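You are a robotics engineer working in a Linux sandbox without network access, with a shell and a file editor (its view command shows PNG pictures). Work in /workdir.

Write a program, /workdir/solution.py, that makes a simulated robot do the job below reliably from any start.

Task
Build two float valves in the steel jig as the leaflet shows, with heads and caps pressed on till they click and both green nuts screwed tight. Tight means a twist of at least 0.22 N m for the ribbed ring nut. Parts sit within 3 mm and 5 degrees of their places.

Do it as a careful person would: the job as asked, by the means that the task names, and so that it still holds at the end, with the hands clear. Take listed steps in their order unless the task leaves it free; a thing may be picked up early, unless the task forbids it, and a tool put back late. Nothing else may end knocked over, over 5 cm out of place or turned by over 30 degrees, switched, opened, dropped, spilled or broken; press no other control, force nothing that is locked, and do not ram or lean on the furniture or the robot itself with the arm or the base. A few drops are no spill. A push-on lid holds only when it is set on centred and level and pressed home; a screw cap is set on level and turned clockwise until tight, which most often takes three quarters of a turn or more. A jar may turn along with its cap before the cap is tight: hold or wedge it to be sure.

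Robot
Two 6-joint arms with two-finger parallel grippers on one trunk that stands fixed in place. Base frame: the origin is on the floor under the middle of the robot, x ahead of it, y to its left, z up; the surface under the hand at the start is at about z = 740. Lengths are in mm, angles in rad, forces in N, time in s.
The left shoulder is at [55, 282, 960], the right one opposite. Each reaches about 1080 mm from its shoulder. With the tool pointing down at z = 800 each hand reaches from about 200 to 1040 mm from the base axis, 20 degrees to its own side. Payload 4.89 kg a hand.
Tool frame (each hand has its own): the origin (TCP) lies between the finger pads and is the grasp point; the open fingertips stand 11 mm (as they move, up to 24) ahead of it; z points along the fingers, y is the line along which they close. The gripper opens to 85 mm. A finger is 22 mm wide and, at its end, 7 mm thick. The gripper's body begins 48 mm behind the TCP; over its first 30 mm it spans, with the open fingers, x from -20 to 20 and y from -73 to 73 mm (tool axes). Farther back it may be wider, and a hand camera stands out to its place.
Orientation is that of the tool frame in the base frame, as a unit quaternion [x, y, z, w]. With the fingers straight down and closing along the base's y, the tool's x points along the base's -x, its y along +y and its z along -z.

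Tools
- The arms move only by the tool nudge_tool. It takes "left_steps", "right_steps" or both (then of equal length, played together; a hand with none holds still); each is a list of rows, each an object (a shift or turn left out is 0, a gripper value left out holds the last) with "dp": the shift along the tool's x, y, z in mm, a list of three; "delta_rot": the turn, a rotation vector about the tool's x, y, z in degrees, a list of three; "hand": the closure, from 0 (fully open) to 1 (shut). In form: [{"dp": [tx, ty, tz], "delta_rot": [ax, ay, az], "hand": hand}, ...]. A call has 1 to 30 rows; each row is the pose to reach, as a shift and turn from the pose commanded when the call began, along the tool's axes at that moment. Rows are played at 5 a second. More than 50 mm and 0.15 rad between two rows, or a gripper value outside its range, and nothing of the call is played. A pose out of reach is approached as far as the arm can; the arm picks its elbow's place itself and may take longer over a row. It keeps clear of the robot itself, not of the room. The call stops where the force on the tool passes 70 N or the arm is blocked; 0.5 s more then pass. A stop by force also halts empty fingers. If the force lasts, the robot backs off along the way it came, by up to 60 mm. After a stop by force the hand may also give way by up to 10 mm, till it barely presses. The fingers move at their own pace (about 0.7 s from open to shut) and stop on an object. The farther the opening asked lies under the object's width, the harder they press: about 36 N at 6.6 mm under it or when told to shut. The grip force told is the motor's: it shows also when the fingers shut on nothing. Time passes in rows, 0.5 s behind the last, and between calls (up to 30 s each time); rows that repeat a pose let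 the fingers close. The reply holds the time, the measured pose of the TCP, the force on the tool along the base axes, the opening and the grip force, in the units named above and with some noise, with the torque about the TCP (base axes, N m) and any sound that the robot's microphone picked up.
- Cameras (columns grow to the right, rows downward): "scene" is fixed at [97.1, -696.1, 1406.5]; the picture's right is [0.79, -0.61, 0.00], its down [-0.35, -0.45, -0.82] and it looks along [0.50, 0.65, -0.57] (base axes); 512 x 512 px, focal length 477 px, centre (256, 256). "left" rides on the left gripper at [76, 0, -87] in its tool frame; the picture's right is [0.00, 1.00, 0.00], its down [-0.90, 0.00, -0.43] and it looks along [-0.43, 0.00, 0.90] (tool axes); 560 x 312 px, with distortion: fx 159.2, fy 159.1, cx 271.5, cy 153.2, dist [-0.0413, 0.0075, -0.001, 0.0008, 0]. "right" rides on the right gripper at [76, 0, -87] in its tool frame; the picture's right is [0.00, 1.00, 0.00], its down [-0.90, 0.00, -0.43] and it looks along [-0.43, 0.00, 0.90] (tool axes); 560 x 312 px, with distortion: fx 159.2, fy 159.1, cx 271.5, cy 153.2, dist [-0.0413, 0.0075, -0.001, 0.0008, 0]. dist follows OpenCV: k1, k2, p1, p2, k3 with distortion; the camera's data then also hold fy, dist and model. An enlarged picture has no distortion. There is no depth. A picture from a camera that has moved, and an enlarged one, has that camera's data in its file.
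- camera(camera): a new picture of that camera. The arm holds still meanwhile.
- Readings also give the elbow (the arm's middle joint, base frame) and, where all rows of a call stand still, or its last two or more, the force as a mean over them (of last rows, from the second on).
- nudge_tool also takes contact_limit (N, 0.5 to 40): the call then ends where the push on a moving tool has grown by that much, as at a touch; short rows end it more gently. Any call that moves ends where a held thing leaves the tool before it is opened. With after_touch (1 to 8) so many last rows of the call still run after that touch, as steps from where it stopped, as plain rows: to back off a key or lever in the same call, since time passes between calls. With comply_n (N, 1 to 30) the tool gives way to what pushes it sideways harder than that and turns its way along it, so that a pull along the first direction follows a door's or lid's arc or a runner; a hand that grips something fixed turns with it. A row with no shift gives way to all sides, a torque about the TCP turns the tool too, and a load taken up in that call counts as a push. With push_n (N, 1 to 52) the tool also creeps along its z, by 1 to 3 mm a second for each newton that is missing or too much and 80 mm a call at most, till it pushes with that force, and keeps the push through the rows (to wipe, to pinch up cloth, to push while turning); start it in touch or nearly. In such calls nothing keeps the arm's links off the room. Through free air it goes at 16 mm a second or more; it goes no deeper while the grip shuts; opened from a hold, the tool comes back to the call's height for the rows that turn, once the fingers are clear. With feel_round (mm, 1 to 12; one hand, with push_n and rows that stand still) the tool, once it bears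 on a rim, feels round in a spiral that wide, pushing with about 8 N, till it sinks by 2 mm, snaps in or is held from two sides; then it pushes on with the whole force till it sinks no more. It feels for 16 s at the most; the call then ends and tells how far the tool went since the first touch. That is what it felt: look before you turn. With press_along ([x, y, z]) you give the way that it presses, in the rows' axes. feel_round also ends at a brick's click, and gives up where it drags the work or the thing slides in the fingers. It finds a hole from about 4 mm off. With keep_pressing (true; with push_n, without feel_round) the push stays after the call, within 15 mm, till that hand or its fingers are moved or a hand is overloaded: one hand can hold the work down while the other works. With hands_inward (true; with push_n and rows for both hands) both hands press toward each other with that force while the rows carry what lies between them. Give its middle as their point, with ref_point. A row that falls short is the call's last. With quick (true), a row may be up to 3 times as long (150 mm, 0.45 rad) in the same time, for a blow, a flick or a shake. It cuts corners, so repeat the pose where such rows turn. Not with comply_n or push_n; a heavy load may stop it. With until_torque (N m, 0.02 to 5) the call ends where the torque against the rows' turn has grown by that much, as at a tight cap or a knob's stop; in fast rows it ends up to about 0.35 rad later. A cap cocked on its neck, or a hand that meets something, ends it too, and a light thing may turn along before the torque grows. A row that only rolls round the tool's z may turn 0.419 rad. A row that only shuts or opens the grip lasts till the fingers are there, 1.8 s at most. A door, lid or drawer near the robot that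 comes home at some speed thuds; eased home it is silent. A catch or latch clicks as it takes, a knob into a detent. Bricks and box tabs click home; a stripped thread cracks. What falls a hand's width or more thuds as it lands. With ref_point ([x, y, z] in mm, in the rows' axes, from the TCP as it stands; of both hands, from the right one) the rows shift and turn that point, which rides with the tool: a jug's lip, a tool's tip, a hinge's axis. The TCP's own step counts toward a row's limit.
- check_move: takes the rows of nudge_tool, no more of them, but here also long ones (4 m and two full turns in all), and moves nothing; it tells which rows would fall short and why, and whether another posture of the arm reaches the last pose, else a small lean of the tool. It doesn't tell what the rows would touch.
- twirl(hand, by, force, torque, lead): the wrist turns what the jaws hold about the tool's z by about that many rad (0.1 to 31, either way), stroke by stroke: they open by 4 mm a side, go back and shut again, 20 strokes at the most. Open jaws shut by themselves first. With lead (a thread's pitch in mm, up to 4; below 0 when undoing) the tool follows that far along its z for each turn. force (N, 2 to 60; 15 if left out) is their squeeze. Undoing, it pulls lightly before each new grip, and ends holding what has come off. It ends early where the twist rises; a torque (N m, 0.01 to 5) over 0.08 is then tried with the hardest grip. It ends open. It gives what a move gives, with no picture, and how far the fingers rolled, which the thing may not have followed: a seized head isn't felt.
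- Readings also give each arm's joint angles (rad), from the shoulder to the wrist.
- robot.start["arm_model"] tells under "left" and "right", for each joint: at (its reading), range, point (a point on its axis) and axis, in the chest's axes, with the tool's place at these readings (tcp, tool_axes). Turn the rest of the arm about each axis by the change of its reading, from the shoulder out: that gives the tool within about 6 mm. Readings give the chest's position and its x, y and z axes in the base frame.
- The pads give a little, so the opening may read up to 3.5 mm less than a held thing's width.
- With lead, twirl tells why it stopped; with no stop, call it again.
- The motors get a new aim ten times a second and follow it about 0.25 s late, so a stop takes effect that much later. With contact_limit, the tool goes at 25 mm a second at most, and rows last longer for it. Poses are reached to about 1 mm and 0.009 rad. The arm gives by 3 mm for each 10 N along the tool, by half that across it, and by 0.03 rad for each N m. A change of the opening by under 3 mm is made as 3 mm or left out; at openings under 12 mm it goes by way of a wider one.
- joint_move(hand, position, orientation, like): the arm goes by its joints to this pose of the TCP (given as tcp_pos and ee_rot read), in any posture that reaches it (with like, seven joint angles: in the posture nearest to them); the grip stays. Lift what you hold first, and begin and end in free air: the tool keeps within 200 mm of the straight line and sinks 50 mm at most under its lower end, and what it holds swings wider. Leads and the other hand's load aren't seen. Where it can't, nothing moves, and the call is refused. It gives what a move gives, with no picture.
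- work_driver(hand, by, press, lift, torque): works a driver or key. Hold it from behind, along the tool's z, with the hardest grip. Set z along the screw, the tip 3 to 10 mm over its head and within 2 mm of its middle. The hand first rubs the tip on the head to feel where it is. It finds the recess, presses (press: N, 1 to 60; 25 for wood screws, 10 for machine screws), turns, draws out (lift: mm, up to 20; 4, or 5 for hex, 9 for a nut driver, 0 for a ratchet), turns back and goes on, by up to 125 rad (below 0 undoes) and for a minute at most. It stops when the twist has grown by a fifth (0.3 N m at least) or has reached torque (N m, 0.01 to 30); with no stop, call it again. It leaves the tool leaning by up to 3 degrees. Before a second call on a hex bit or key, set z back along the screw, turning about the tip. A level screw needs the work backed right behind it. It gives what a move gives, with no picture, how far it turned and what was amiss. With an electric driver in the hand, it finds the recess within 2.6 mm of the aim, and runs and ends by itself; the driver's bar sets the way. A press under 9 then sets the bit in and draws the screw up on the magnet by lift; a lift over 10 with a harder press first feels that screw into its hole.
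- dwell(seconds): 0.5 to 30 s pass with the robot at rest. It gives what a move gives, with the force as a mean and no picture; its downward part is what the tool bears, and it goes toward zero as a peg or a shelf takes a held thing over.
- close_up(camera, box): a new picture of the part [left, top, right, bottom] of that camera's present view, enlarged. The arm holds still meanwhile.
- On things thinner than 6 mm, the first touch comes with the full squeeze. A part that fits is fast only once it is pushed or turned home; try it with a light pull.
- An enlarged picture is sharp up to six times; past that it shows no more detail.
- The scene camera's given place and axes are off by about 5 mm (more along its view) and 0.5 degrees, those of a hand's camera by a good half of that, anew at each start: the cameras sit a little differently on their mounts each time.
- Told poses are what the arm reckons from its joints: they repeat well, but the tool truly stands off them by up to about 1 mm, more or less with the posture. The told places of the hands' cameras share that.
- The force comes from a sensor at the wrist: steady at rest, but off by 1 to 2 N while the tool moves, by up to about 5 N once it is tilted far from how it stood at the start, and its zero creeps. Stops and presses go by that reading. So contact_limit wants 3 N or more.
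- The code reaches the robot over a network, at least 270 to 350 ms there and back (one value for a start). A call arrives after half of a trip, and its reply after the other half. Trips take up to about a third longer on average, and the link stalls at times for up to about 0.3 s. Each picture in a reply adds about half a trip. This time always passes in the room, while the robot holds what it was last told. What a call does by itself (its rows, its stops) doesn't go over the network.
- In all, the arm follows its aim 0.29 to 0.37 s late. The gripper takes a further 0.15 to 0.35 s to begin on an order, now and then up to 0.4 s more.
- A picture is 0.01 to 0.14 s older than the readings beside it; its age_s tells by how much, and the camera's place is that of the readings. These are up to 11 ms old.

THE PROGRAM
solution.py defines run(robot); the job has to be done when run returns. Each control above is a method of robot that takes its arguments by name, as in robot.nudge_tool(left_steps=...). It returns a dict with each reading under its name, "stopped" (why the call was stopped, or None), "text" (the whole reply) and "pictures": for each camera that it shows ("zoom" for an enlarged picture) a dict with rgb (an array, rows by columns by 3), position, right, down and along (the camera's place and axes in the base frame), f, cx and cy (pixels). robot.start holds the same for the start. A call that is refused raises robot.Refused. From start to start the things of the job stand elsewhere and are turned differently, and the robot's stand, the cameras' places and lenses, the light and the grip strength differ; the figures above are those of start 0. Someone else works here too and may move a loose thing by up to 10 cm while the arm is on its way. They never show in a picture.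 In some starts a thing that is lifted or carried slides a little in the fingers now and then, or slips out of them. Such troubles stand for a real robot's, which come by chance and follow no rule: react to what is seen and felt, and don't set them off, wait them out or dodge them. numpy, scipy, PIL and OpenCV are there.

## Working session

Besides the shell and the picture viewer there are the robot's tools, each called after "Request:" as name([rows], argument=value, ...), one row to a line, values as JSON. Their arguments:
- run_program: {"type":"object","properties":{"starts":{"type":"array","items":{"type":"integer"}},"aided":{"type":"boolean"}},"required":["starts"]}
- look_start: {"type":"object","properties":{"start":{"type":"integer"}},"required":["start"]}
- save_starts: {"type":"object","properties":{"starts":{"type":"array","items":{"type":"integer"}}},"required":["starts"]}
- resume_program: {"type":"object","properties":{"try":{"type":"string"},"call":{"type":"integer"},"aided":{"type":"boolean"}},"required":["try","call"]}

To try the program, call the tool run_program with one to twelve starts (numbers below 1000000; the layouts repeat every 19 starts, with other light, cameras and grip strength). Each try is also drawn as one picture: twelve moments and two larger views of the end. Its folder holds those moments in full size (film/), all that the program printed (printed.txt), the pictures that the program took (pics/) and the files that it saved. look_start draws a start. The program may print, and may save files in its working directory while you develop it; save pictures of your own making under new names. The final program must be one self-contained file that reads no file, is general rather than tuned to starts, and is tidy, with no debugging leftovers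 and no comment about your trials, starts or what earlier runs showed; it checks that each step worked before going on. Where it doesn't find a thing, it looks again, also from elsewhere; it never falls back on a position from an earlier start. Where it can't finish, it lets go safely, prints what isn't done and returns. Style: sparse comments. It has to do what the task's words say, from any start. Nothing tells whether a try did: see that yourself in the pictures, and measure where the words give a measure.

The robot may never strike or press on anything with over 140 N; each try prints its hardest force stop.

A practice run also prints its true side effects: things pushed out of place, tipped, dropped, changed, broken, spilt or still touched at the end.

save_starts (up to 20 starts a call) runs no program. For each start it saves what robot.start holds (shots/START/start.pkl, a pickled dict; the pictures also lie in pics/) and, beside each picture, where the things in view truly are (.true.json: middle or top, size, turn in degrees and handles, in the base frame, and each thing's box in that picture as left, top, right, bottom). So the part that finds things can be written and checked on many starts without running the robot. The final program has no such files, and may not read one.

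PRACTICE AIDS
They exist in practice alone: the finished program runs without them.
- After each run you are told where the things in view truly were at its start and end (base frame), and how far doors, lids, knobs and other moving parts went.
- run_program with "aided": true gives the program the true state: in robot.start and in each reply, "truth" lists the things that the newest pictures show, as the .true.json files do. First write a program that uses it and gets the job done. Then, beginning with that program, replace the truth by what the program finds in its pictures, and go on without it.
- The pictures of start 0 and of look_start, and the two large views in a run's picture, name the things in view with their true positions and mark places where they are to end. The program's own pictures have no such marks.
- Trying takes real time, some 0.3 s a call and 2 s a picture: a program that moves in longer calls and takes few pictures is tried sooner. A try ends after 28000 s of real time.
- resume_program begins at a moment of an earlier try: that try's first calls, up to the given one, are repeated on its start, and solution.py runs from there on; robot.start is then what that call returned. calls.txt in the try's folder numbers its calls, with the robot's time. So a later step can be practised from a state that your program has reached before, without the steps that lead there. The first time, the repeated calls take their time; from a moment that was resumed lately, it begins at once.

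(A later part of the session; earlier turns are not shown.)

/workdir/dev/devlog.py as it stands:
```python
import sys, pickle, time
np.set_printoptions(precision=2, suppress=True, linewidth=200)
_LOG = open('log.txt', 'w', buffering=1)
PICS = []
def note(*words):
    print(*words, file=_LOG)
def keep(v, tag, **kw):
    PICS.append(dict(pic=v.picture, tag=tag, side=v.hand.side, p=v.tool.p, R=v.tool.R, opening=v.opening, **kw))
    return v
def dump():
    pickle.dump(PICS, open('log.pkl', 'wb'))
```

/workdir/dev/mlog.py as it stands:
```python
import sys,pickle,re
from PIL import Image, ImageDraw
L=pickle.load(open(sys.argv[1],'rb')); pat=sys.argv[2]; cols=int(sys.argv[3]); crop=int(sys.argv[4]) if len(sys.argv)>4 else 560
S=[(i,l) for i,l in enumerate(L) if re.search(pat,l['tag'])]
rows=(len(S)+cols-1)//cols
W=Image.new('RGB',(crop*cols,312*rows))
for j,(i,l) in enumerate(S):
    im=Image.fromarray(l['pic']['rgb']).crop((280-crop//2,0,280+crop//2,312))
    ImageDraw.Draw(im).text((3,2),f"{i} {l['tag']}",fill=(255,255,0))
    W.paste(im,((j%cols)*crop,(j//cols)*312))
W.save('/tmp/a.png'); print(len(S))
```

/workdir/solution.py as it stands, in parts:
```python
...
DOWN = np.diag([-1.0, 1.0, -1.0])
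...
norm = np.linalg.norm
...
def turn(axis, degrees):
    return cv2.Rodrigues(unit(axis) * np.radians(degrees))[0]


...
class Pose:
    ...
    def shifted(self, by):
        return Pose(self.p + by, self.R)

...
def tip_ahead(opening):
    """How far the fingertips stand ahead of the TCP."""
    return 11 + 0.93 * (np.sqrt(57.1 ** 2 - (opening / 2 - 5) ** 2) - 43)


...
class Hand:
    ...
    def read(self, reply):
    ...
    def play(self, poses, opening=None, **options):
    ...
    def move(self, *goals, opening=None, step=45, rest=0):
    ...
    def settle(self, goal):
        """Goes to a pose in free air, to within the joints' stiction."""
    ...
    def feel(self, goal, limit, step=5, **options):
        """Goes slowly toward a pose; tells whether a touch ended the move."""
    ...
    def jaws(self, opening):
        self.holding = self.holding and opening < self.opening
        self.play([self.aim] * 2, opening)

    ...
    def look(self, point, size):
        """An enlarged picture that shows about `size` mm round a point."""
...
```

View /tmp/s0.png

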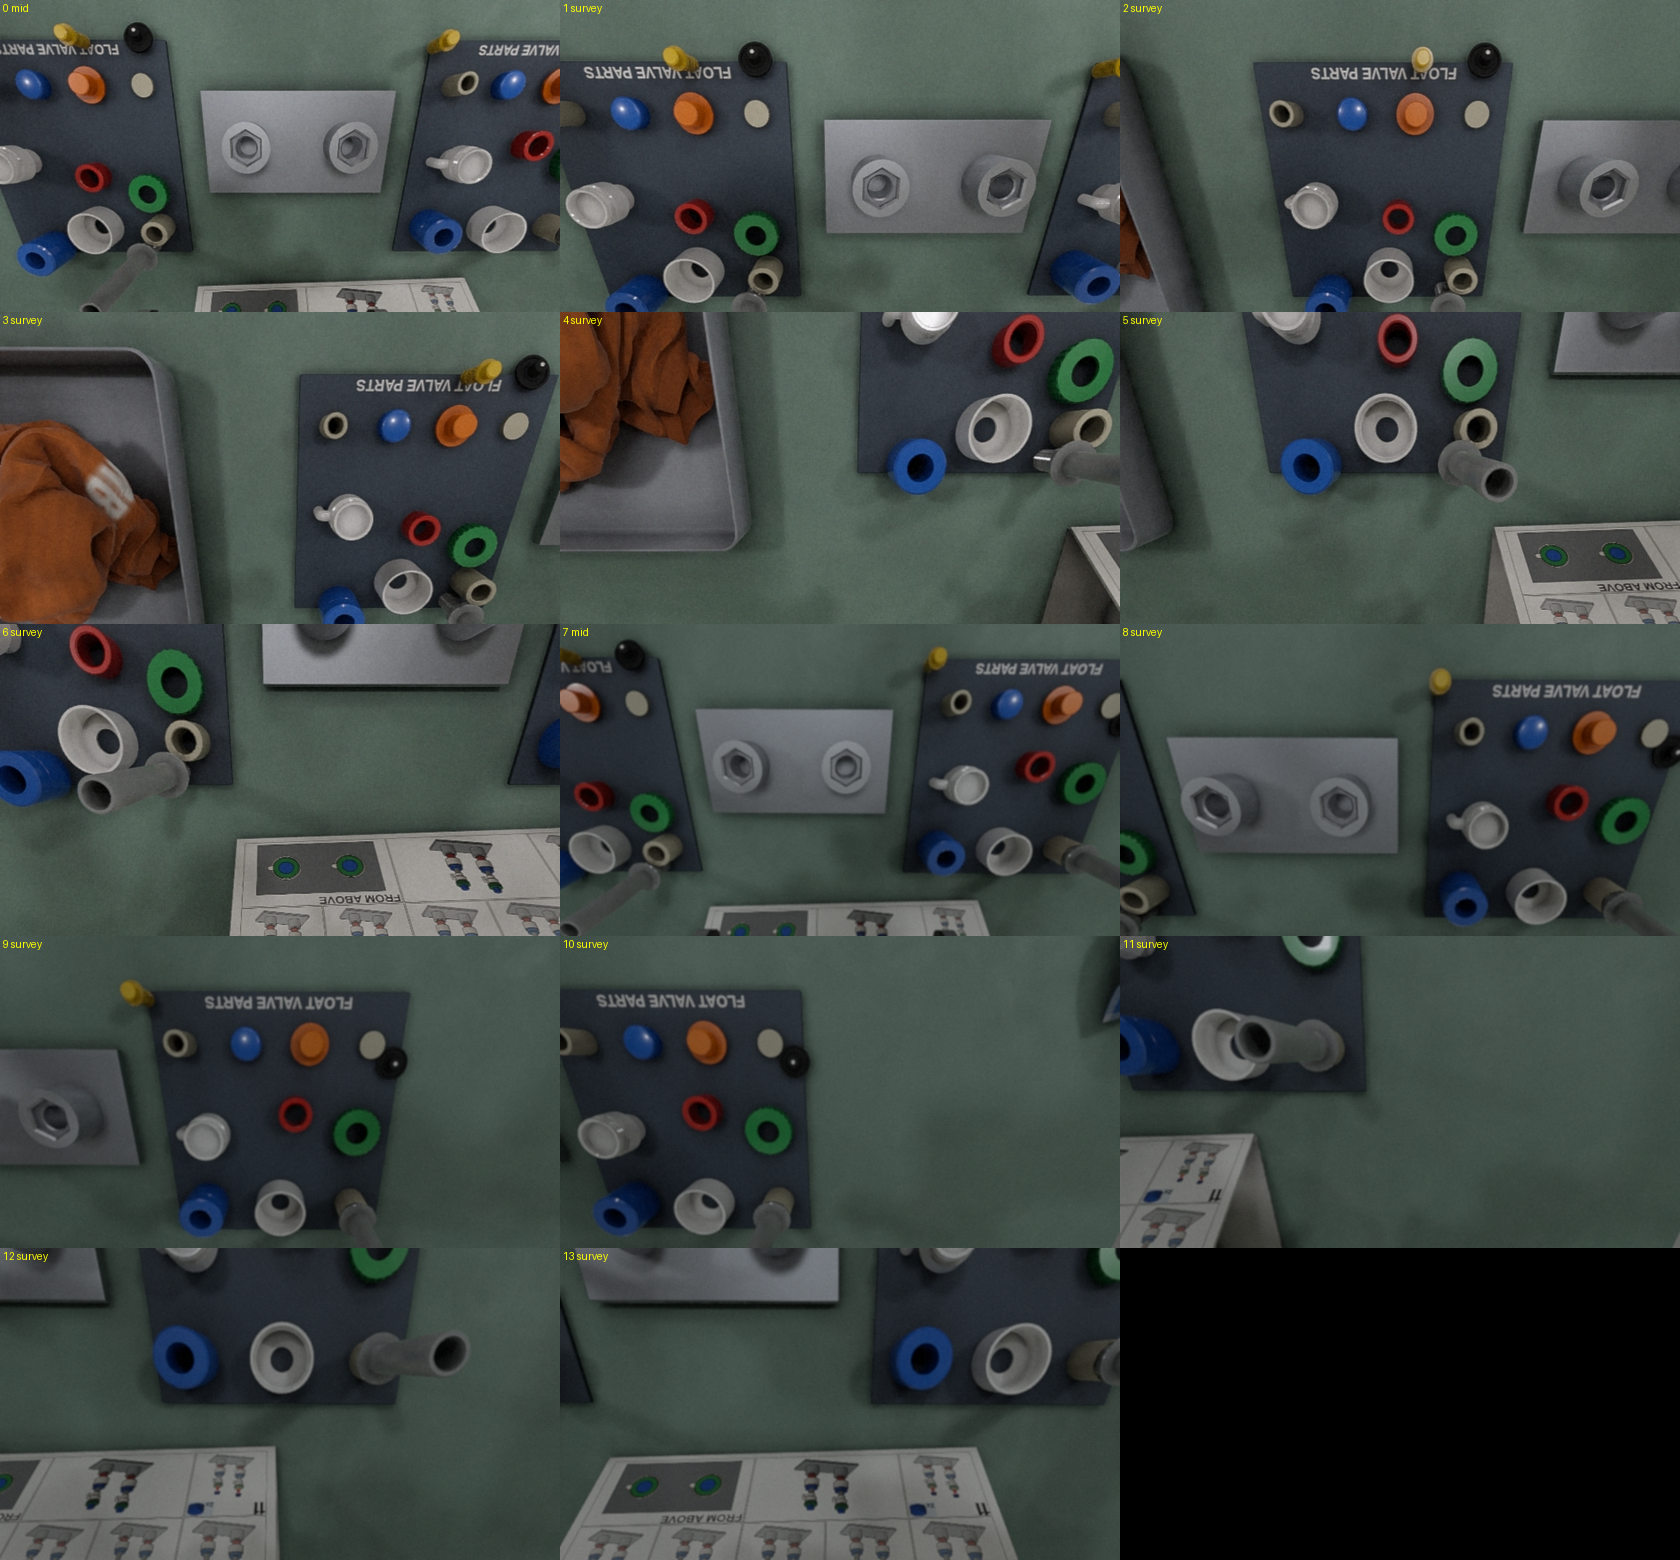

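View /workdir/start0/pics/000_scene.png

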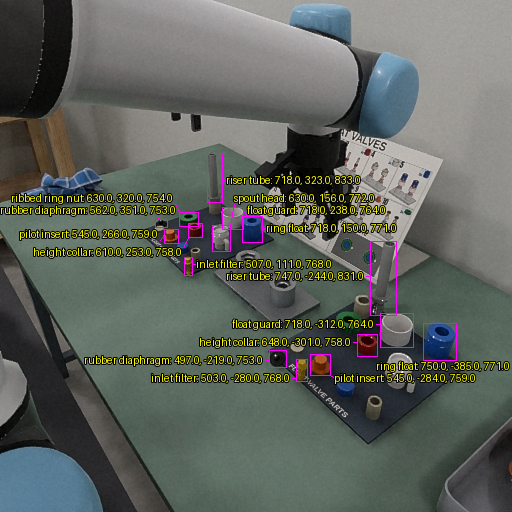

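```bash
cd /workdir; python dev/mlog.py runs/006_start14/log.pkl '(diaph|insert|collar|head|guard|float|filter|tube)' 6 300; cp /tmp/a.png /tmp/s1.png; python - <<'E'
import pickle
for r in ('006_start14','010_start14'):
    L=pickle.load(open(f'/workdir/runs/{r}/log.pkl','rb'))
    print([(i,l['tag']) for i,l in enumerate(L)])
print(L[0]['pic'].keys(), {k:v for k,v in L[0]['pic'].items() if k!='rgb'})
E
```

```text
49
[(0, 'cap_top'), (1, 'cap_held'), (2, 'cap_side'), (3, 'cap_under'), (4, 'diaph_top'), (5, 'diaph_held'), (6, 'diaph_side'), (7, 'diaph_side-90'), (8, 'diaph_side-45'), (9, 'diaph_side-135'), (10, 'diaph_under'), (11, 'insert_top'), (12, 'insert_held'), (13, 'insert_side'), (14, 'insert_under'), (15, 'collar_top'), (16, 'collar_held'), (17, 'collar_side'), (18, 'collar_under'), (19, 'nut_top'), (20, 'nut_held'), (21, 'nut_side'), (22, 'nut_under'), (23, 'head_top'), (24, 'head_held'), (25, 'head_side'), (26, 'head_side-90'), (27, 'head_side-45'), (28, 'head_side-135'), (29, 'head_under'), (30, 'head_under-90'), (31, 'head_under-45'), (32, 'head_under-135'), (33, 'guard_top'), (34, 'guard_held'), (35, 'guard_side'), (36, 'guard_under'), (37, 'float_top'), (38, 'float_held'), (39, 'float_side'), (40, 'float_under'), (41, 'filter_top'), (42, 'filter_held'), (43, 'filter_side'), (44, 'filter_under'), (45, 'tube_top'), (46, 'tube_held'), (47, 'tube_side'), (48, 'tube_side-90'), (49, 'tube_side-45'), (50, 'tube_side-135'), (51, 'tube_side'), (52, 'tube_side-90'), (53, 'tube_side-45'), (54, 'tube_side-135'), (55, 'tube_under'), (56, 'tube_under')]
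[(0, 'jigL'), (1, 'jigR'), (2, 'jig'), (3, 'jigL'), (4, 'jigR'), (5, 'jig'), (6, 'jigL'), (7, 'jigR'), (8, 'jig'), (9, 'jigL'), (10, 'jigR'), (11, 'jig'), (12, 'jigL'), (13, 'jigR'), (14, 'jig'), (15, 'jigL'), (16, 'jigR'), (17, 'jig'), (18, 'jigL'), (19, 'jigR'), (20, 'jig'), (21, 'jigL'), (22, 'jigR'), (23, 'jig'), (24, 'leaf'), (25, 'leaf'), (26, 'leaf'), (27, 'jigL'), (28, 'jigR'), (29, 'jig'), (30, 'jigL'), (31, 'jigR'), (32, 'jig'), (33, 'jigL'), (34, 'jigR'), (35, 'jig'), (36, 'jigL'), (37, 'jigR'), (38, 'jig'), (39, 'jigL'), (40, 'jigR'), (41, 'jig'), (42, 'jigL'), (43, 'jigR'), (44, 'jig'), (45, 'jigL'), (46, 'jigR'), (47, 'jig'), (48, 'jigL'), (49, 'jigR'), (50, 'jig'), (51, 'leaf'), (52, 'leaf'), (53, 'leaf'), (54, 'gripper'), (55, 'gripper'), (56, 'gripper'), (57, 'cap_top'), (58, 'cap_held'), (59, 'cap_side'), (60, 'cap_under'), (61, 'nut_top'), (62, 'nut_held'), (63, 'nut_side'), (64, 'nut_under'), (65, 'holderT'), (66, 'holderT'), (67, 'holderT'), (68, 'holderF'), (69, 'holderF'), (70, 'holderF'), (71, 'ped'), (72, 'ped'), (73, 'ped')]
dict_keys(['position', 'right', 'down', 'along', 'f', 'cx', 'cy', 'age_s', 'rgb']) {'position': array([617.4, -34.6, 915.7]), 'right': array([-1.4e-03,  1.0e+00,  8.0e-04]), 'down': array([0.9027, 0.001 , 0.4303]), 'along': array([ 0.4303,  0.0013, -0.9027]), 'f': 582.5, 'cx': 46.5, 'cy': 330.8, 'age_s': 0.023}
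```

View /tmp/s1.png

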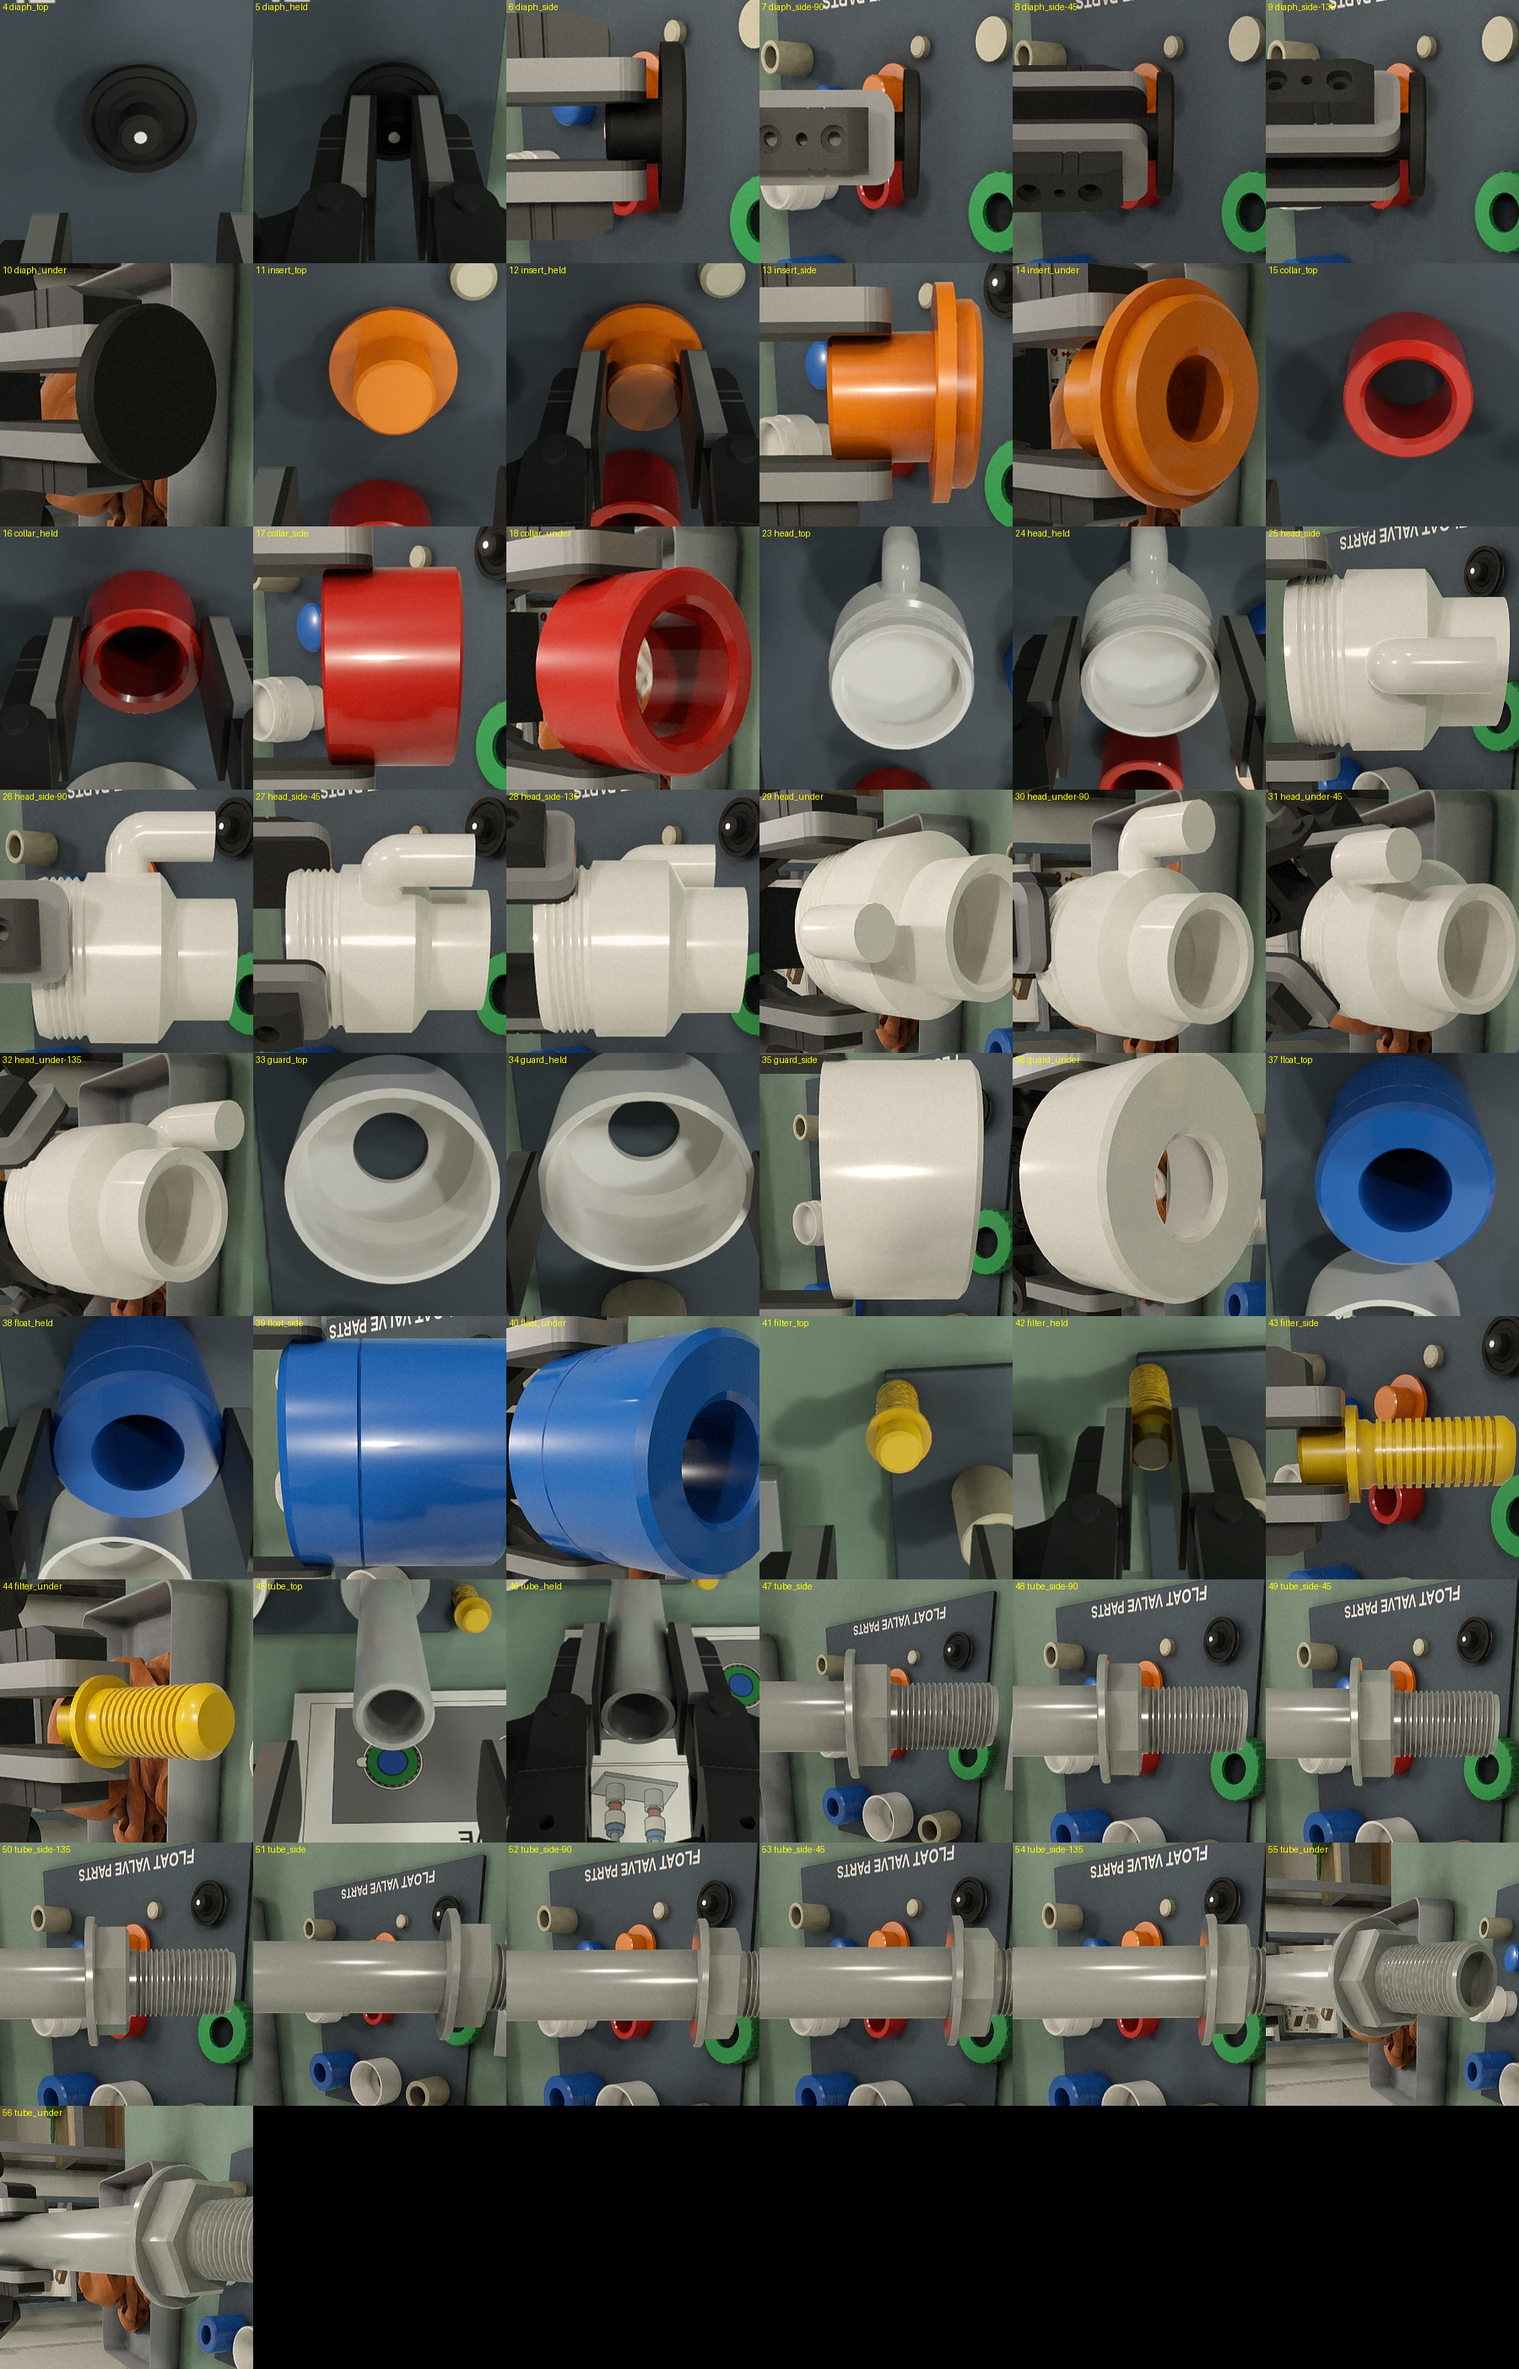

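```bash
cd /workdir; cat > dev/p_mech.py <<'E'
def run(robot):
    try: run2(robot)
    except Exception as e:
        import traceback; note(traceback.format_exc()); print('ERR',e)
    finally: dump()
def down(yaw): return turn(Z,yaw)@DOWN
def st(H,tag):
    r=H.reply
    t=r['text']
    extra=[l for l in t.split('\n') if not l.startswith(('left_','right_','chest','clock'))]
    note(tag,'t',r['clock'],'p',H.pose.p,'F',H.force,'T',H.torque,'open',H.opening,H.squeeze,'stopped',r['stopped'],extra)
def around(H,p,tag,size,yaws=(0,90,-90),h=60):
    for y in yaws:
        H.move(Pose(np.array(p)+[0,0,h],down(y)),rest=2); keep(H.look(p,size),tag)
def run2(robot):
    L=Hand(robot,'left'); R=Hand(robot,'right')
    S=np.array([610,25,800.])
    for A,B in ((R,L),(L,R)):
        B.move(Pose([560,B.sign*400,1100],DOWN))
        s=np.array([610,-35+60*A.sign,800.])
        A.move(Pose(s+[0,0,200],DOWN))
        for y,h,lean in ((0,150,0),(0,50,0),(90,50,0),(90,150,0),(-90,150,0),(-90,50,0),(0,60,-25),(0,70,20)):
            Rr=down(y)@turn(Y,lean)
            A.move(Pose(s-Rr[:,2]*h,Rr),rest=2); keep(A.look(s,80),'cal')
        A.move(Pose(s+[0,0,200],DOWN))
    H=L
    def pick(name,xy,top,w,depth,yaw=0,size=80):
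        p=np.array([*xy,top])
        H.move(Pose([*H.aim.p[:2],1120],H.aim.R),Pose([*xy,1120],down(yaw)),opening=min(85,w+14))
        H.move(Pose(p+[0,0,60],down(yaw)),rest=2); keep(H.look(p,size),name+'_top')
        g=Pose(p+[0,0,tip_ahead(w)-depth],down(yaw))
        H.feel(g,8,step=10); st(H,name+' at grasp')
        keep(H.look(p,size),name+'_pre')
        H.jaws(max(w-12,0)); st(H,name+' gripped'); H.holding=H.opening
        H.move(g.shifted([0,0,50]),step=15,rest=2); st(H,name+' lifted')
        keep(H.look(p+[0,0,45],size),name+'_held')
        H.move(Pose([*xy,1120],down(yaw)))
        return g.p[2]-top
    def over(name,z,yaw=0,size=80):
        H.move(Pose([*S[:2],1120],down(yaw)))
        H.settle(Pose([*S[:2],z],down(yaw))); st(H,name+' hover')
        keep(H.look(H.pose.p-[0,0,35],size),name+'_hover')
    def lower(name,z,limit=8,ring=True):
        g=Pose([*S[:2],z],H.aim.R)
        hit=H.feel(g,limit,step=3); st(H,name+' lowered to %.1f'%z)
        if hit and H.pose.p[2]>z+5 and ring:
            H.play([H.aim]*2,push_n=8,feel_round=4); st(H,name+' felt round')
            hit=H.feel(Pose([*H.aim.p[:2],z],H.aim.R),limit,step=3); st(H,name+' lowered again')
        keep(H.look(H.pose.p-[0,0,25],80),name+'_low')
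    def leave(name,w,top,size=80):
        H.jaws(min(85,w+12)); st(H,name+' released')
        H.move(Pose([*H.aim.p[:2],max(top,928)+60],H.aim.R),step=20,opening=85)
        around(H,[*S[:2],top],name+'_done',size,h=max(top,928)+60-top)
        if top<900: keep(H.look([*S[:2],928],50),'tubetop')
    d=pick('tube',(718,323),918,22,28)
    over('tube',800+170+d+10,size=100); lower('tube',928+d-3); leave('tube',22,928)
    d=pick('collar',(610,253),770,34,9)
    over('collar',928+24+d+8); lower('collar',884); leave('collar',34,827)
    d=pick('guard',(718,238),782,57,10,yaw=90)
    over('guard',928+36+d+8); lower('guard',884); leave('guard',57,863)
    d=pick('float',(718,150),796,49,12,yaw=90)
    over('float',928+50+d+8); lower('float',880+d-1); leave('float',49,880)
    d=pick('filter',(507,111),790,12,7.5,size=50)
    over('filter',928+44+d+8); lower('filter',939+d-2); leave('filter',12,939,50)
    d=pick('head',(630,163),798,40,12,yaw=90)
    over('head',939+52+d+8,yaw=90); lower('head',960+d-3,ring=False)
    for n in (10,20,30,40):
        r=H.play([H.aim]*6,push_n=n); st(H,'head push %d'%n)
        if 'click' in r['text']: break
    top=H.pose.p[2]-d
    leave('head',40,top)
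    d=pick('diaph',(562,351),760,10.5,7.5,yaw=90,size=50)
    over('diaph',top+14+d+8); lower('diaph',top+4+d-4); leave('diaph',11,top,60)
    d=pick('insert',(545,266),773,22,12,yaw=90,size=60)
    over('insert',top+27+d+8); lower('insert',top+22+d-3); leave('insert',22,top+22,70)
    d=pick('nut',(630,320),762,50,12,yaw=90)
    over('nut',top+22+16+d+8); lower('nut',top+5+d-3,ring=False)
    for k in range(3):
        H.read(robot.twirl(hand='left',by=12,force=25,torque=0.3,lead=2.0)); H.holding=False; H.aim=H.pose; st(H,'twirl')
        if 'tight' in H.reply['text'] or H.reply['stopped']: break
    leave('nut',50,top+22)
    d=pick('cap',(545,211),762,29,10,yaw=90,size=50)
    over('cap',top+22+16+d+8); lower('cap',top+22+3+d-3,ring=False)
    for n in (10,20,30,40):
        r=H.play([H.aim]*6,push_n=n); st(H,'cap push %d'%n)
        if 'click' in r['text']: break
    leave('cap',29,top+25)
E
cat src/*.py dev/devlog.py dev/p_mech.py > solution.py
```

```text
(no output)
```

Request:
run_program(starts=[0], aided=true)

```text
start 0: the program ran to its end; ended at 129 s after 72 calls; force stops 0; side effects: none; picture: runs/014_start0/film.png
truly, at the start (base frame, mm): riser tube middle [718.0, 323.0, 833.0], turned -90.0 degrees; height collar middle [610.0, 253.0, 758.0], turned -67.0 degrees; float guard middle [718.0, 238.0, 764.0], turned -90.0 degrees; ring float middle [718.0, 150.0, 771.0], turned -90.0 degrees; inlet filter middle [507.0, 111.0, 768.0], turned 148.0 degrees; rubber diaphragm middle [562.0, 351.0, 753.0], turned -36.0 degrees; pilot insert middle [545.0, 266.0, 759.0], turned -90.0 degrees; riser tube middle [747.0, -244.0, 831.0], turned -41.0 degrees; height collar middle [648.0, -301.0, 758.0], turned -90.0 degrees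; float guard middle [718.0, -312.0, 764.0], turned -90.0 degrees; ring float middle [750.0, -385.0, 771.0], turned 115.0 degrees; inlet filter middle [503.0, -280.0, 768.0], turned 92.0 degrees; rubber diaphragm middle [497.0, -219.0, 753.0], turned -171.0 degrees; pilot insert middle [545.0, -284.0, 759.0], turned -90.0 degrees; spout head middle [630.0, 156.0, 772.0], turned -90.0 degrees; ribbed ring nut middle [630.0, 320.0, 754.0], turned -90.0 degrees
truly, at the end (base frame, mm): riser tube middle [610.0, 20.0, 842.0], turned -90.0 degrees; height collar middle [593.0, 269.0, 758.0], turned -66.0 degrees; float guard middle [718.0, 238.0, 764.0], turned -90.0 degrees; ring float middle [718.0, 150.0, 771.0], turned -90.0 degrees; inlet filter middle [507.0, 111.0, 768.0], turned 148.0 degrees; rubber diaphragm middle [562.0, 351.0, 753.0], turned -36.0 degrees; pilot insert middle [545.0, 266.0, 759.0], turned -90.0 degrees; riser tube middle [747.0, -244.0, 831.0], turned -41.0 degrees; height collar middle [648.0, -301.0, 758.0], turned -90.0 degrees; float guard middle [718.0, -312.0, 764.0], turned -90.0 degrees; ring float middle [750.0, -385.0, 771.0], turned 115.0 degrees; inlet filter middle [503.0, -280.0, 768.0], turned 92.0 degrees; rubber diaphragm middle [497.0, -219.0, 753.0], turned -171.0 degrees; pilot insert middle [545.0, -284.0, 759.0], turned -90.0 degrees; spout head middle [630.0, 156.0, 772.0], turned -90.0 degrees; ribbed ring nut middle [630.0, 320.0, 754.0], turned -90.0 degrees
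ERR a part slipped from the left hand
```

```bash
cd /workdir; cat runs/014_start0/log.txt | cut -c1-420; python dev/mlog.py runs/014_start0/log.pkl 'tube|collar' 6 300
```

```text
tube at grasp t 71.4 p [717.6 322.7 914.2] F [0.5 0.3 0. ] T [-0.07  0.07  0.  ] open 36.0 0.0 stopped None ["left joints allow a turn about the tool's z of: [2.967, -2.967]"]
tube gripped t 73.9 p [717.6 322.7 914.3] F [0.4 0.5 0. ] T [-0.11  0.06  0.  ] open 21.9 36.0 stopped None ["left joints allow a turn about the tool's z of: [2.967, -2.967]"]
tube lifted t 76.1 p [717.8 322.7 963.7] F [ 0.  -0.1 -0.9] T [-0.01  0.03  0.  ] open 21.9 35.2 stopped None ["left joints allow a turn about the tool's z of: [2.967, -2.967]"]
tube hover t 83.2 p [609.7  25.1 975.8] F [0.2 0.4 0. ] T [-0.08  0.04  0.01] open 21.9 36.1 stopped None ["left joints allow a turn about the tool's z of: [3.491, -2.618]"]
tube lowered to 920.8 t 86.4 p [610.   24.8 958.1] F [0.2 0.4 1.6] T [-0.06  0.1   0.04] open 21.9 35.8 stopped stopped in row 10 (left hand): the force on the tool changed by as much as was asked; the commanded pose now lies on the row's line, as far along as the tool got ["left joints allow a turn about the tool's z of: [3.491, -2.618]", "stopped in row 10 (left hand): the force on the tool changed by as much as wa
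tube felt round t 98.5 p [611.1  20.  923. ] F [ 0.  -0.1  1.2] T [-0.05  0.05 -0.01] open 21.9 35.8 stopped stopped in row 2 (left hand): it sank and bears again, or is held from two sides; the commanded pose is now the measured one ["left joints allow a turn about the tool's z of: [3.491, -2.618]", 'the left tool went since the first touch: [1.0, -4.8, -35.2]', 'stopped in row 2 (left hand): it sank and bears again
tube lowered again t 99.7 p [611.2  20.  923. ] F [-0.7  0.5  4.6] T [-0.02  0.08 -0.01] open 21.9 35.3 stopped None ["left joints allow a turn about the tool's z of: [3.491, -2.618]"]
tube released t 102.3 p [611.2  20.  923. ] F [0.3 0.2 0.3] T [-0.06  0.08  0.  ] open 33.7 0.1 stopped None ["left joints allow a turn about the tool's z of: [3.491, -2.618]"]
collar at grasp t 124.7 p [611.  253.1 790.8] F [-0.1 -0.1  2.2] T [0.03 0.06 0.02] open 48.5 0.0 stopped stopped in row 5 (left hand): the force on the tool changed by as much as was asked; the commanded pose now lies on the row's line, as far along as the tool got ["left joints allow a turn about the tool's z of: [2.967, -2.967]", "stopped in row 5 (left hand): the force on the tool changed by as much as was asked;
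collar gripped t 127.0 p [610.6 252.7 793.4] F [-0.7  1.7  6.2] T [ 0.04 -0.01  0.  ] open 22.8 1.4 stopped None ["left joints allow a turn about the tool's z of: [2.967, -2.967]"]
Traceback (most recent call last):
  File "solution.py", line 298, in run
    try: run2(robot)
         ~~~~^^^^^^^
  File "solution.py", line 353, in run2
    d=pick('collar',(610,253),770,34,9)
  File "solution.py", line 331, in pick
    H.move(g.shifted([0,0,50]),step=15,rest=2); st(H,name+' lifted')
    ~~~~~~^^^^^^^^^^^^^^^^^^^^^^^^^^^^^^^^^^^^
  File "solution.py", line 236, in move
    self.check_hold()
    ~~~~~~~~~~~~~~~^^
  File "solution.py", line 267, in check_hold
    raise Slipped(f"a part slipped from the {self.side} hand")
<run_path>.Slipped: a part slipped from the left hand

10
```

View /tmp/a.png

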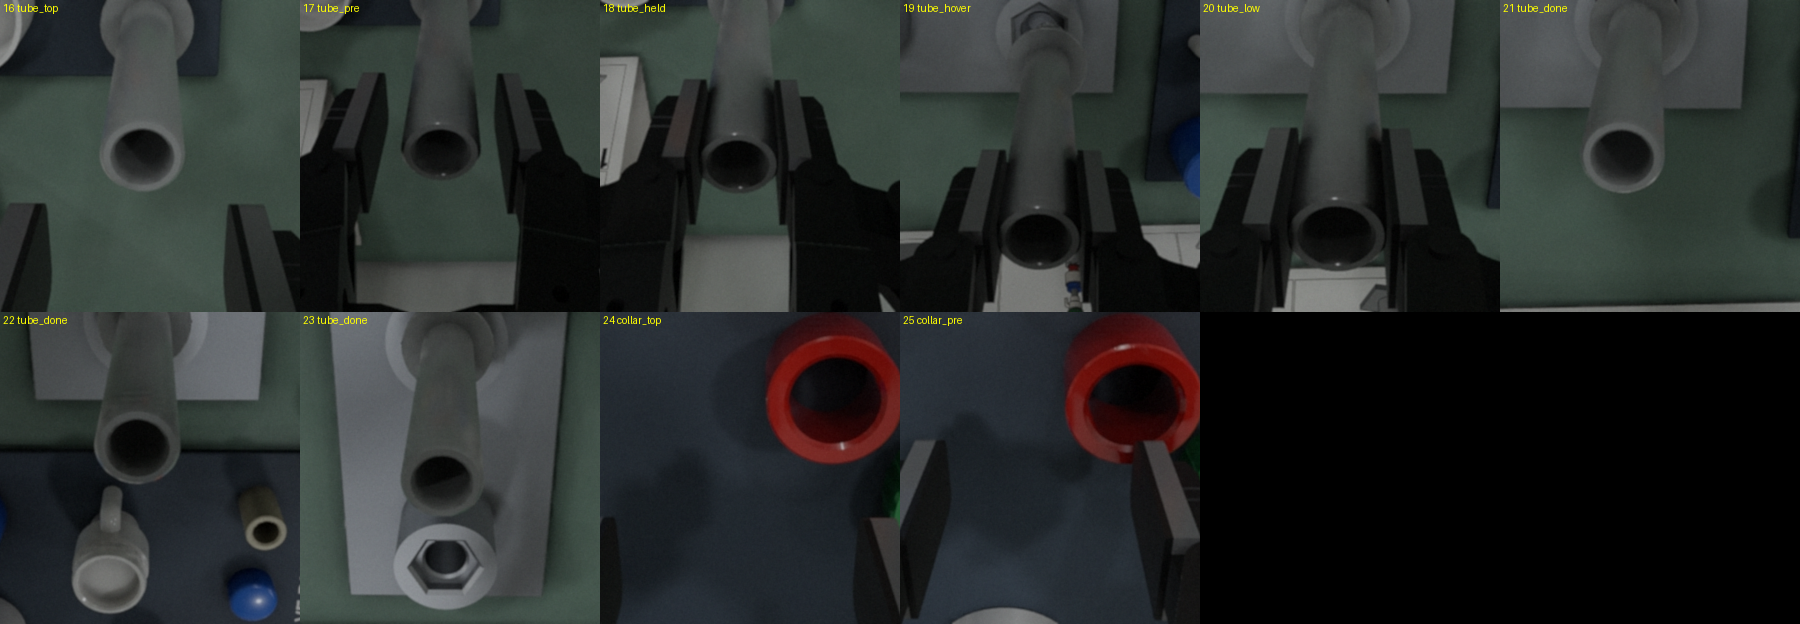

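```bash
cd /workdir; python - <<'E'
s=open('dev/p_mech.py').read()
s=s.replace("S=np.array([610,25,800.])","S=np.array([610,20,800.])")
a=s.index("    for A,B in ((R,L),(L,R)):"); b=s.index("    H=L\n")
s=s[:a]+"    R.move(Pose([560,-400,1100],DOWN))\n"+s[b:]
s=s.replace("""keep(H.look(p,size),name+'_top')
""","""keep(H.look(p,size),name+'_top')
        T=[t for t in robot.camera(camera='left')['truth'] if KEY[name] in t['name']]
        if T and name!='head':
            t=min(T,key=lambda t:norm(np.array(t['centre'][:2])-xy))
            if norm(np.array(t['centre'][:2])-xy)>2:
                xy=t['centre'][:2]; p=np.array([*xy,top]); note('moved',t)
                H.move(Pose(p+[0,0,60],down(yaw)),rest=2); keep(H.look(p,size),name+'_top')
""")
s=s.replace("def down(yaw)","KEY=dict(tube='tube',collar='collar',guard='guard',float='ring float',filter='filter',head='head',diaph='diaph',insert='insert',nut='nut',cap='cap')\ndef down(yaw)")
s=s.replace("""if not l.startswith(('left_','right_','chest','clock'))]""","""if not l.startswith(('left_','right_','chest','clock','left joints','stopped'))]""")
s=s.replace("'stopped',r['stopped'],","'stopped',(r['stopped'] or '')[:75],")
open('dev/p_mech.py','w').write(s)
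E
cat src/*.py dev/devlog.py dev/p_mech.py > solution.py
```

```text
(no output)
```

Request:
run_program(starts=[0], aided=true)

```text
start 0: the program ran to its end; ended at 189 s after 97 calls; force stops 0; side effects: none; picture: runs/015_start0/film.png
truly, at the start (base frame, mm): riser tube middle [718.0, 323.0, 833.0], turned -90.0 degrees; height collar middle [610.0, 253.0, 758.0], turned -67.0 degrees; float guard middle [718.0, 238.0, 764.0], turned -90.0 degrees; ring float middle [718.0, 150.0, 771.0], turned -90.0 degrees; inlet filter middle [507.0, 111.0, 768.0], turned 148.0 degrees; rubber diaphragm middle [562.0, 351.0, 753.0], turned -36.0 degrees; pilot insert middle [545.0, 266.0, 759.0], turned -90.0 degrees; riser tube middle [747.0, -244.0, 831.0], turned -41.0 degrees; height collar middle [648.0, -301.0, 758.0], turned -90.0 degrees; float guard middle [718.0, -312.0, 764.0], turned -90.0 degrees; ring float middle [750.0, -385.0, 771.0], turned 115.0 degrees; inlet filter middle [503.0, -280.0, 768.0], turned 92.0 degrees; rubber diaphragm middle [497.0, -219.0, 753.0], turned -171.0 degrees; pilot insert middle [545.0, -284.0, 759.0], turned -90.0 degrees; spout head middle [630.0, 156.0, 772.0], turned -90.0 degrees; ribbed ring nut middle [630.0, 320.0, 754.0], turned -90.0 degrees
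truly, at the end (base frame, mm): riser tube middle [610.0, 20.0, 842.0], turned -90.0 degrees; height collar middle [609.0, 20.0, 818.0], turned -57.0 degrees; float guard middle [610.0, 20.0, 848.0], turned -179.0 degrees; ring float middle [711.0, 206.0, 771.0], turned -84.0 degrees; inlet filter middle [507.0, 111.0, 768.0], turned 148.0 degrees; rubber diaphragm middle [562.0, 351.0, 753.0], turned -36.0 degrees; pilot insert middle [545.0, 266.0, 759.0], turned -90.0 degrees; riser tube middle [747.0, -244.0, 831.0], turned -41.0 degrees; height collar middle [648.0, -301.0, 758.0], turned -90.0 degrees; float guard middle [718.0, -312.0, 764.0], turned -90.0 degrees; ring float middle [750.0, -385.0, 771.0], turned 115.0 degrees; inlet filter middle [503.0, -280.0, 768.0], turned 92.0 degrees; rubber diaphragm middle [497.0, -219.0, 753.0], turned -171.0 degrees; pilot insert middle [545.0, -284.0, 759.0], turned -90.0 degrees; spout head middle [630.0, 156.0, 772.0], turned -90.0 degrees; ribbed ring nut middle [630.0, 320.0, 754.0], turned -90.0 degrees
ERR a part slipped from the left hand
```

```bash
cd /workdir; cat runs/015_start0/log.txt | cut -c1-260; python dev/mlog.py runs/015_start0/log.pkl 'collar|guard|float|tubetop' 8 240; tail -22 runs/015_start0/calls.txt | cut -c1-150
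```

```text
tube at grasp t 10.6 p [718.2 323.1 914.4] F [0.  0.5 0.6] T [-0.09  0.01  0.01] open 36.0 0.0 stopped  []
tube gripped t 13.1 p [718.2 323.  913.9] F [0.1 0.4 0.6] T [-0.06  0.    0.  ] open 21.9 35.8 stopped  []
tube lifted t 15.3 p [717.9 322.7 964. ] F [ 0.4  0.5 -0.8] T [-0.1   0.06 -0.01] open 21.9 36.2 stopped  []
tube hover t 27.3 p [609.3  20.1 975.8] F [0.2 0.3 0. ] T [-0.05  0.05  0.01] open 21.6 36.0 stopped  []
tube lowered to 920.8 t 32.3 p [610.6  20.2 930.5] F [0.2 1.  1.2] T [-0.05  0.    0.03] open 21.6 35.7 stopped stopped in row 19 (left hand): the force on the tool changed by as much as  []
tube felt round t 49.9 p [610.7  20.5 929.5] F [-1.  -0.1  7.7] T [-0.11  0.19  0.01] open 21.6 35.9 stopped  ['the left tool went since the first touch: [0.2, 0.4, -1.0]']
tube lowered again t 51.4 p [611.   20.  929.6] F [ 0.4 -0.1  1.2] T [-0.14  0.1   0.03] open 21.6 35.8 stopped stopped in row 3 (left hand): the force on the tool changed by as much as w []
tube released t 53.7 p [611.   20.2 929.6] F [ 0.2  0.  -0.4] T [-0.02  0.05  0.  ] open 34.3 0.1 stopped  []
collar at grasp t 76.2 p [611.9 253.9 783.7] F [0.5 0.5 0.3] T [-0.08  0.06  0.01] open 48.5 0.2 stopped  []
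collar gripped t 78.7 p [611.9 253.9 783.9] F [0.  0.3 1.1] T [-0.06  0.01  0.01] open 34.0 35.7 stopped  []
collar lifted t 80.9 p [612.  253.7 833.6] F [-0.2  0.2 -0.5] T [-0.04 -0.02  0.  ] open 34.0 35.5 stopped  []
collar hover t 93.0 p [610.4  20.3 973.8] F [0.7 0.4 0. ] T [-0.06  0.13  0.  ] open 34.0 35.6 stopped  []
collar lowered to 884.0 t 100.5 p [610.5  19.5 884.2] F [0.2 0.1 0.1] T [-0.01  0.01  0.  ] open 34.0 35.6 stopped  []
collar released t 102.8 p [610.5  19.5 884.3] F [0.  0.3 0. ] T [-0.04 -0.01  0.  ] open 46.4 0.0 stopped  []
guard at grasp t 129.1 p [719.7 237.6 791.2] F [0.  0.8 0. ] T [-0.14  0.    0.01] open 71.2 0.1 stopped  []
guard gripped t 131.6 p [719.7 237.6 791.4] F [-0.1  0.6  0.7] T [-0.11 -0.02  0.02] open 56.8 35.4 stopped  []
guard lifted t 133.8 p [719.8 237.3 841.7] F [ 0.2  0.8 -0.3] T [-0.13  0.02 -0.01] open 56.8 36.0 stopped  []
guard hover t 147.1 p [609.6  19.3 982.2] F [ 0.3  0.6 -0.1] T [-0.09  0.05 -0.01] open 56.8 35.6 stopped  []
guard lowered to 884.0 t 156.2 p [610.1  20.6 883.6] F [0.5 0.5 0.2] T [-0.09  0.08  0.02] open 56.8 35.0 stopped  []
guard released t 158.5 p [610.1  20.6 883.7] F [0.6 0.6 0.3] T [-0.09  0.08  0.02] open 68.9 0.0 stopped  []
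float at grasp t 184.5 p [717.9 151.1 805.2] F [0.1 0.6 0.1] T [-0.1   0.01  0.  ] open 62.7 0.0 stopped  []
float gripped t 186.8 p [717.9 151.2 805.3] F [0.1 0.7 0.2] T [-0.12  0.01 -0.01] open 36.7 0.2 stopped  []
Traceback (most recent call last):
  File "solution.py", line 298, in run
    try: run2(robot)
         ~~~~^^^^^^^
  File "solution.py", line 357, in run2
    d=pick('float',(718,150),796,49,12,yaw=90)
  File "solution.py", line 331, in pick
    H.move(g.shifted([0,0,50]),step=15,rest=2); st(H,name+' lifted')
    ~~~~~~^^^^^^^^^^^^^^^^^^^^^^^^^^^^^^^^^^^^
  File "solution.py", line 236, in move
    self.check_hold()
    ~~~~~~~~~~~~~~~^^
  File "solution.py", line 267, in check_hold
    raise Slipped(f"a part slipped from the {self.side} hand")
<run_path>.Slipped: a part slipped from the left hand

20
76 154.6 s nudge_tool
77 156.2 s nudge_tool
78 156.5 s close_up
79 158.5 s nudge_tool
80 160.7 s nudge_tool
81 162.3 s nudge_tool
82 162.6 s close_up
83 165.1 s nudge_tool
84 165.4 s close_up
85 168.0 s nudge_tool
86 169.8 s nudge_tool
87 170.1 s close_up
88 170.6 s close_up
89 176.2 s nudge_tool
90 177.9 s nudge_tool
91 180.6 s nudge_tool
92 180.9 s close_up
93 181.3 s camera
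94 184.5 s nudge_tool
95 184.8 s close_up
96 186.8 s nudge_tool
97 189.0 s nudge_tool
```

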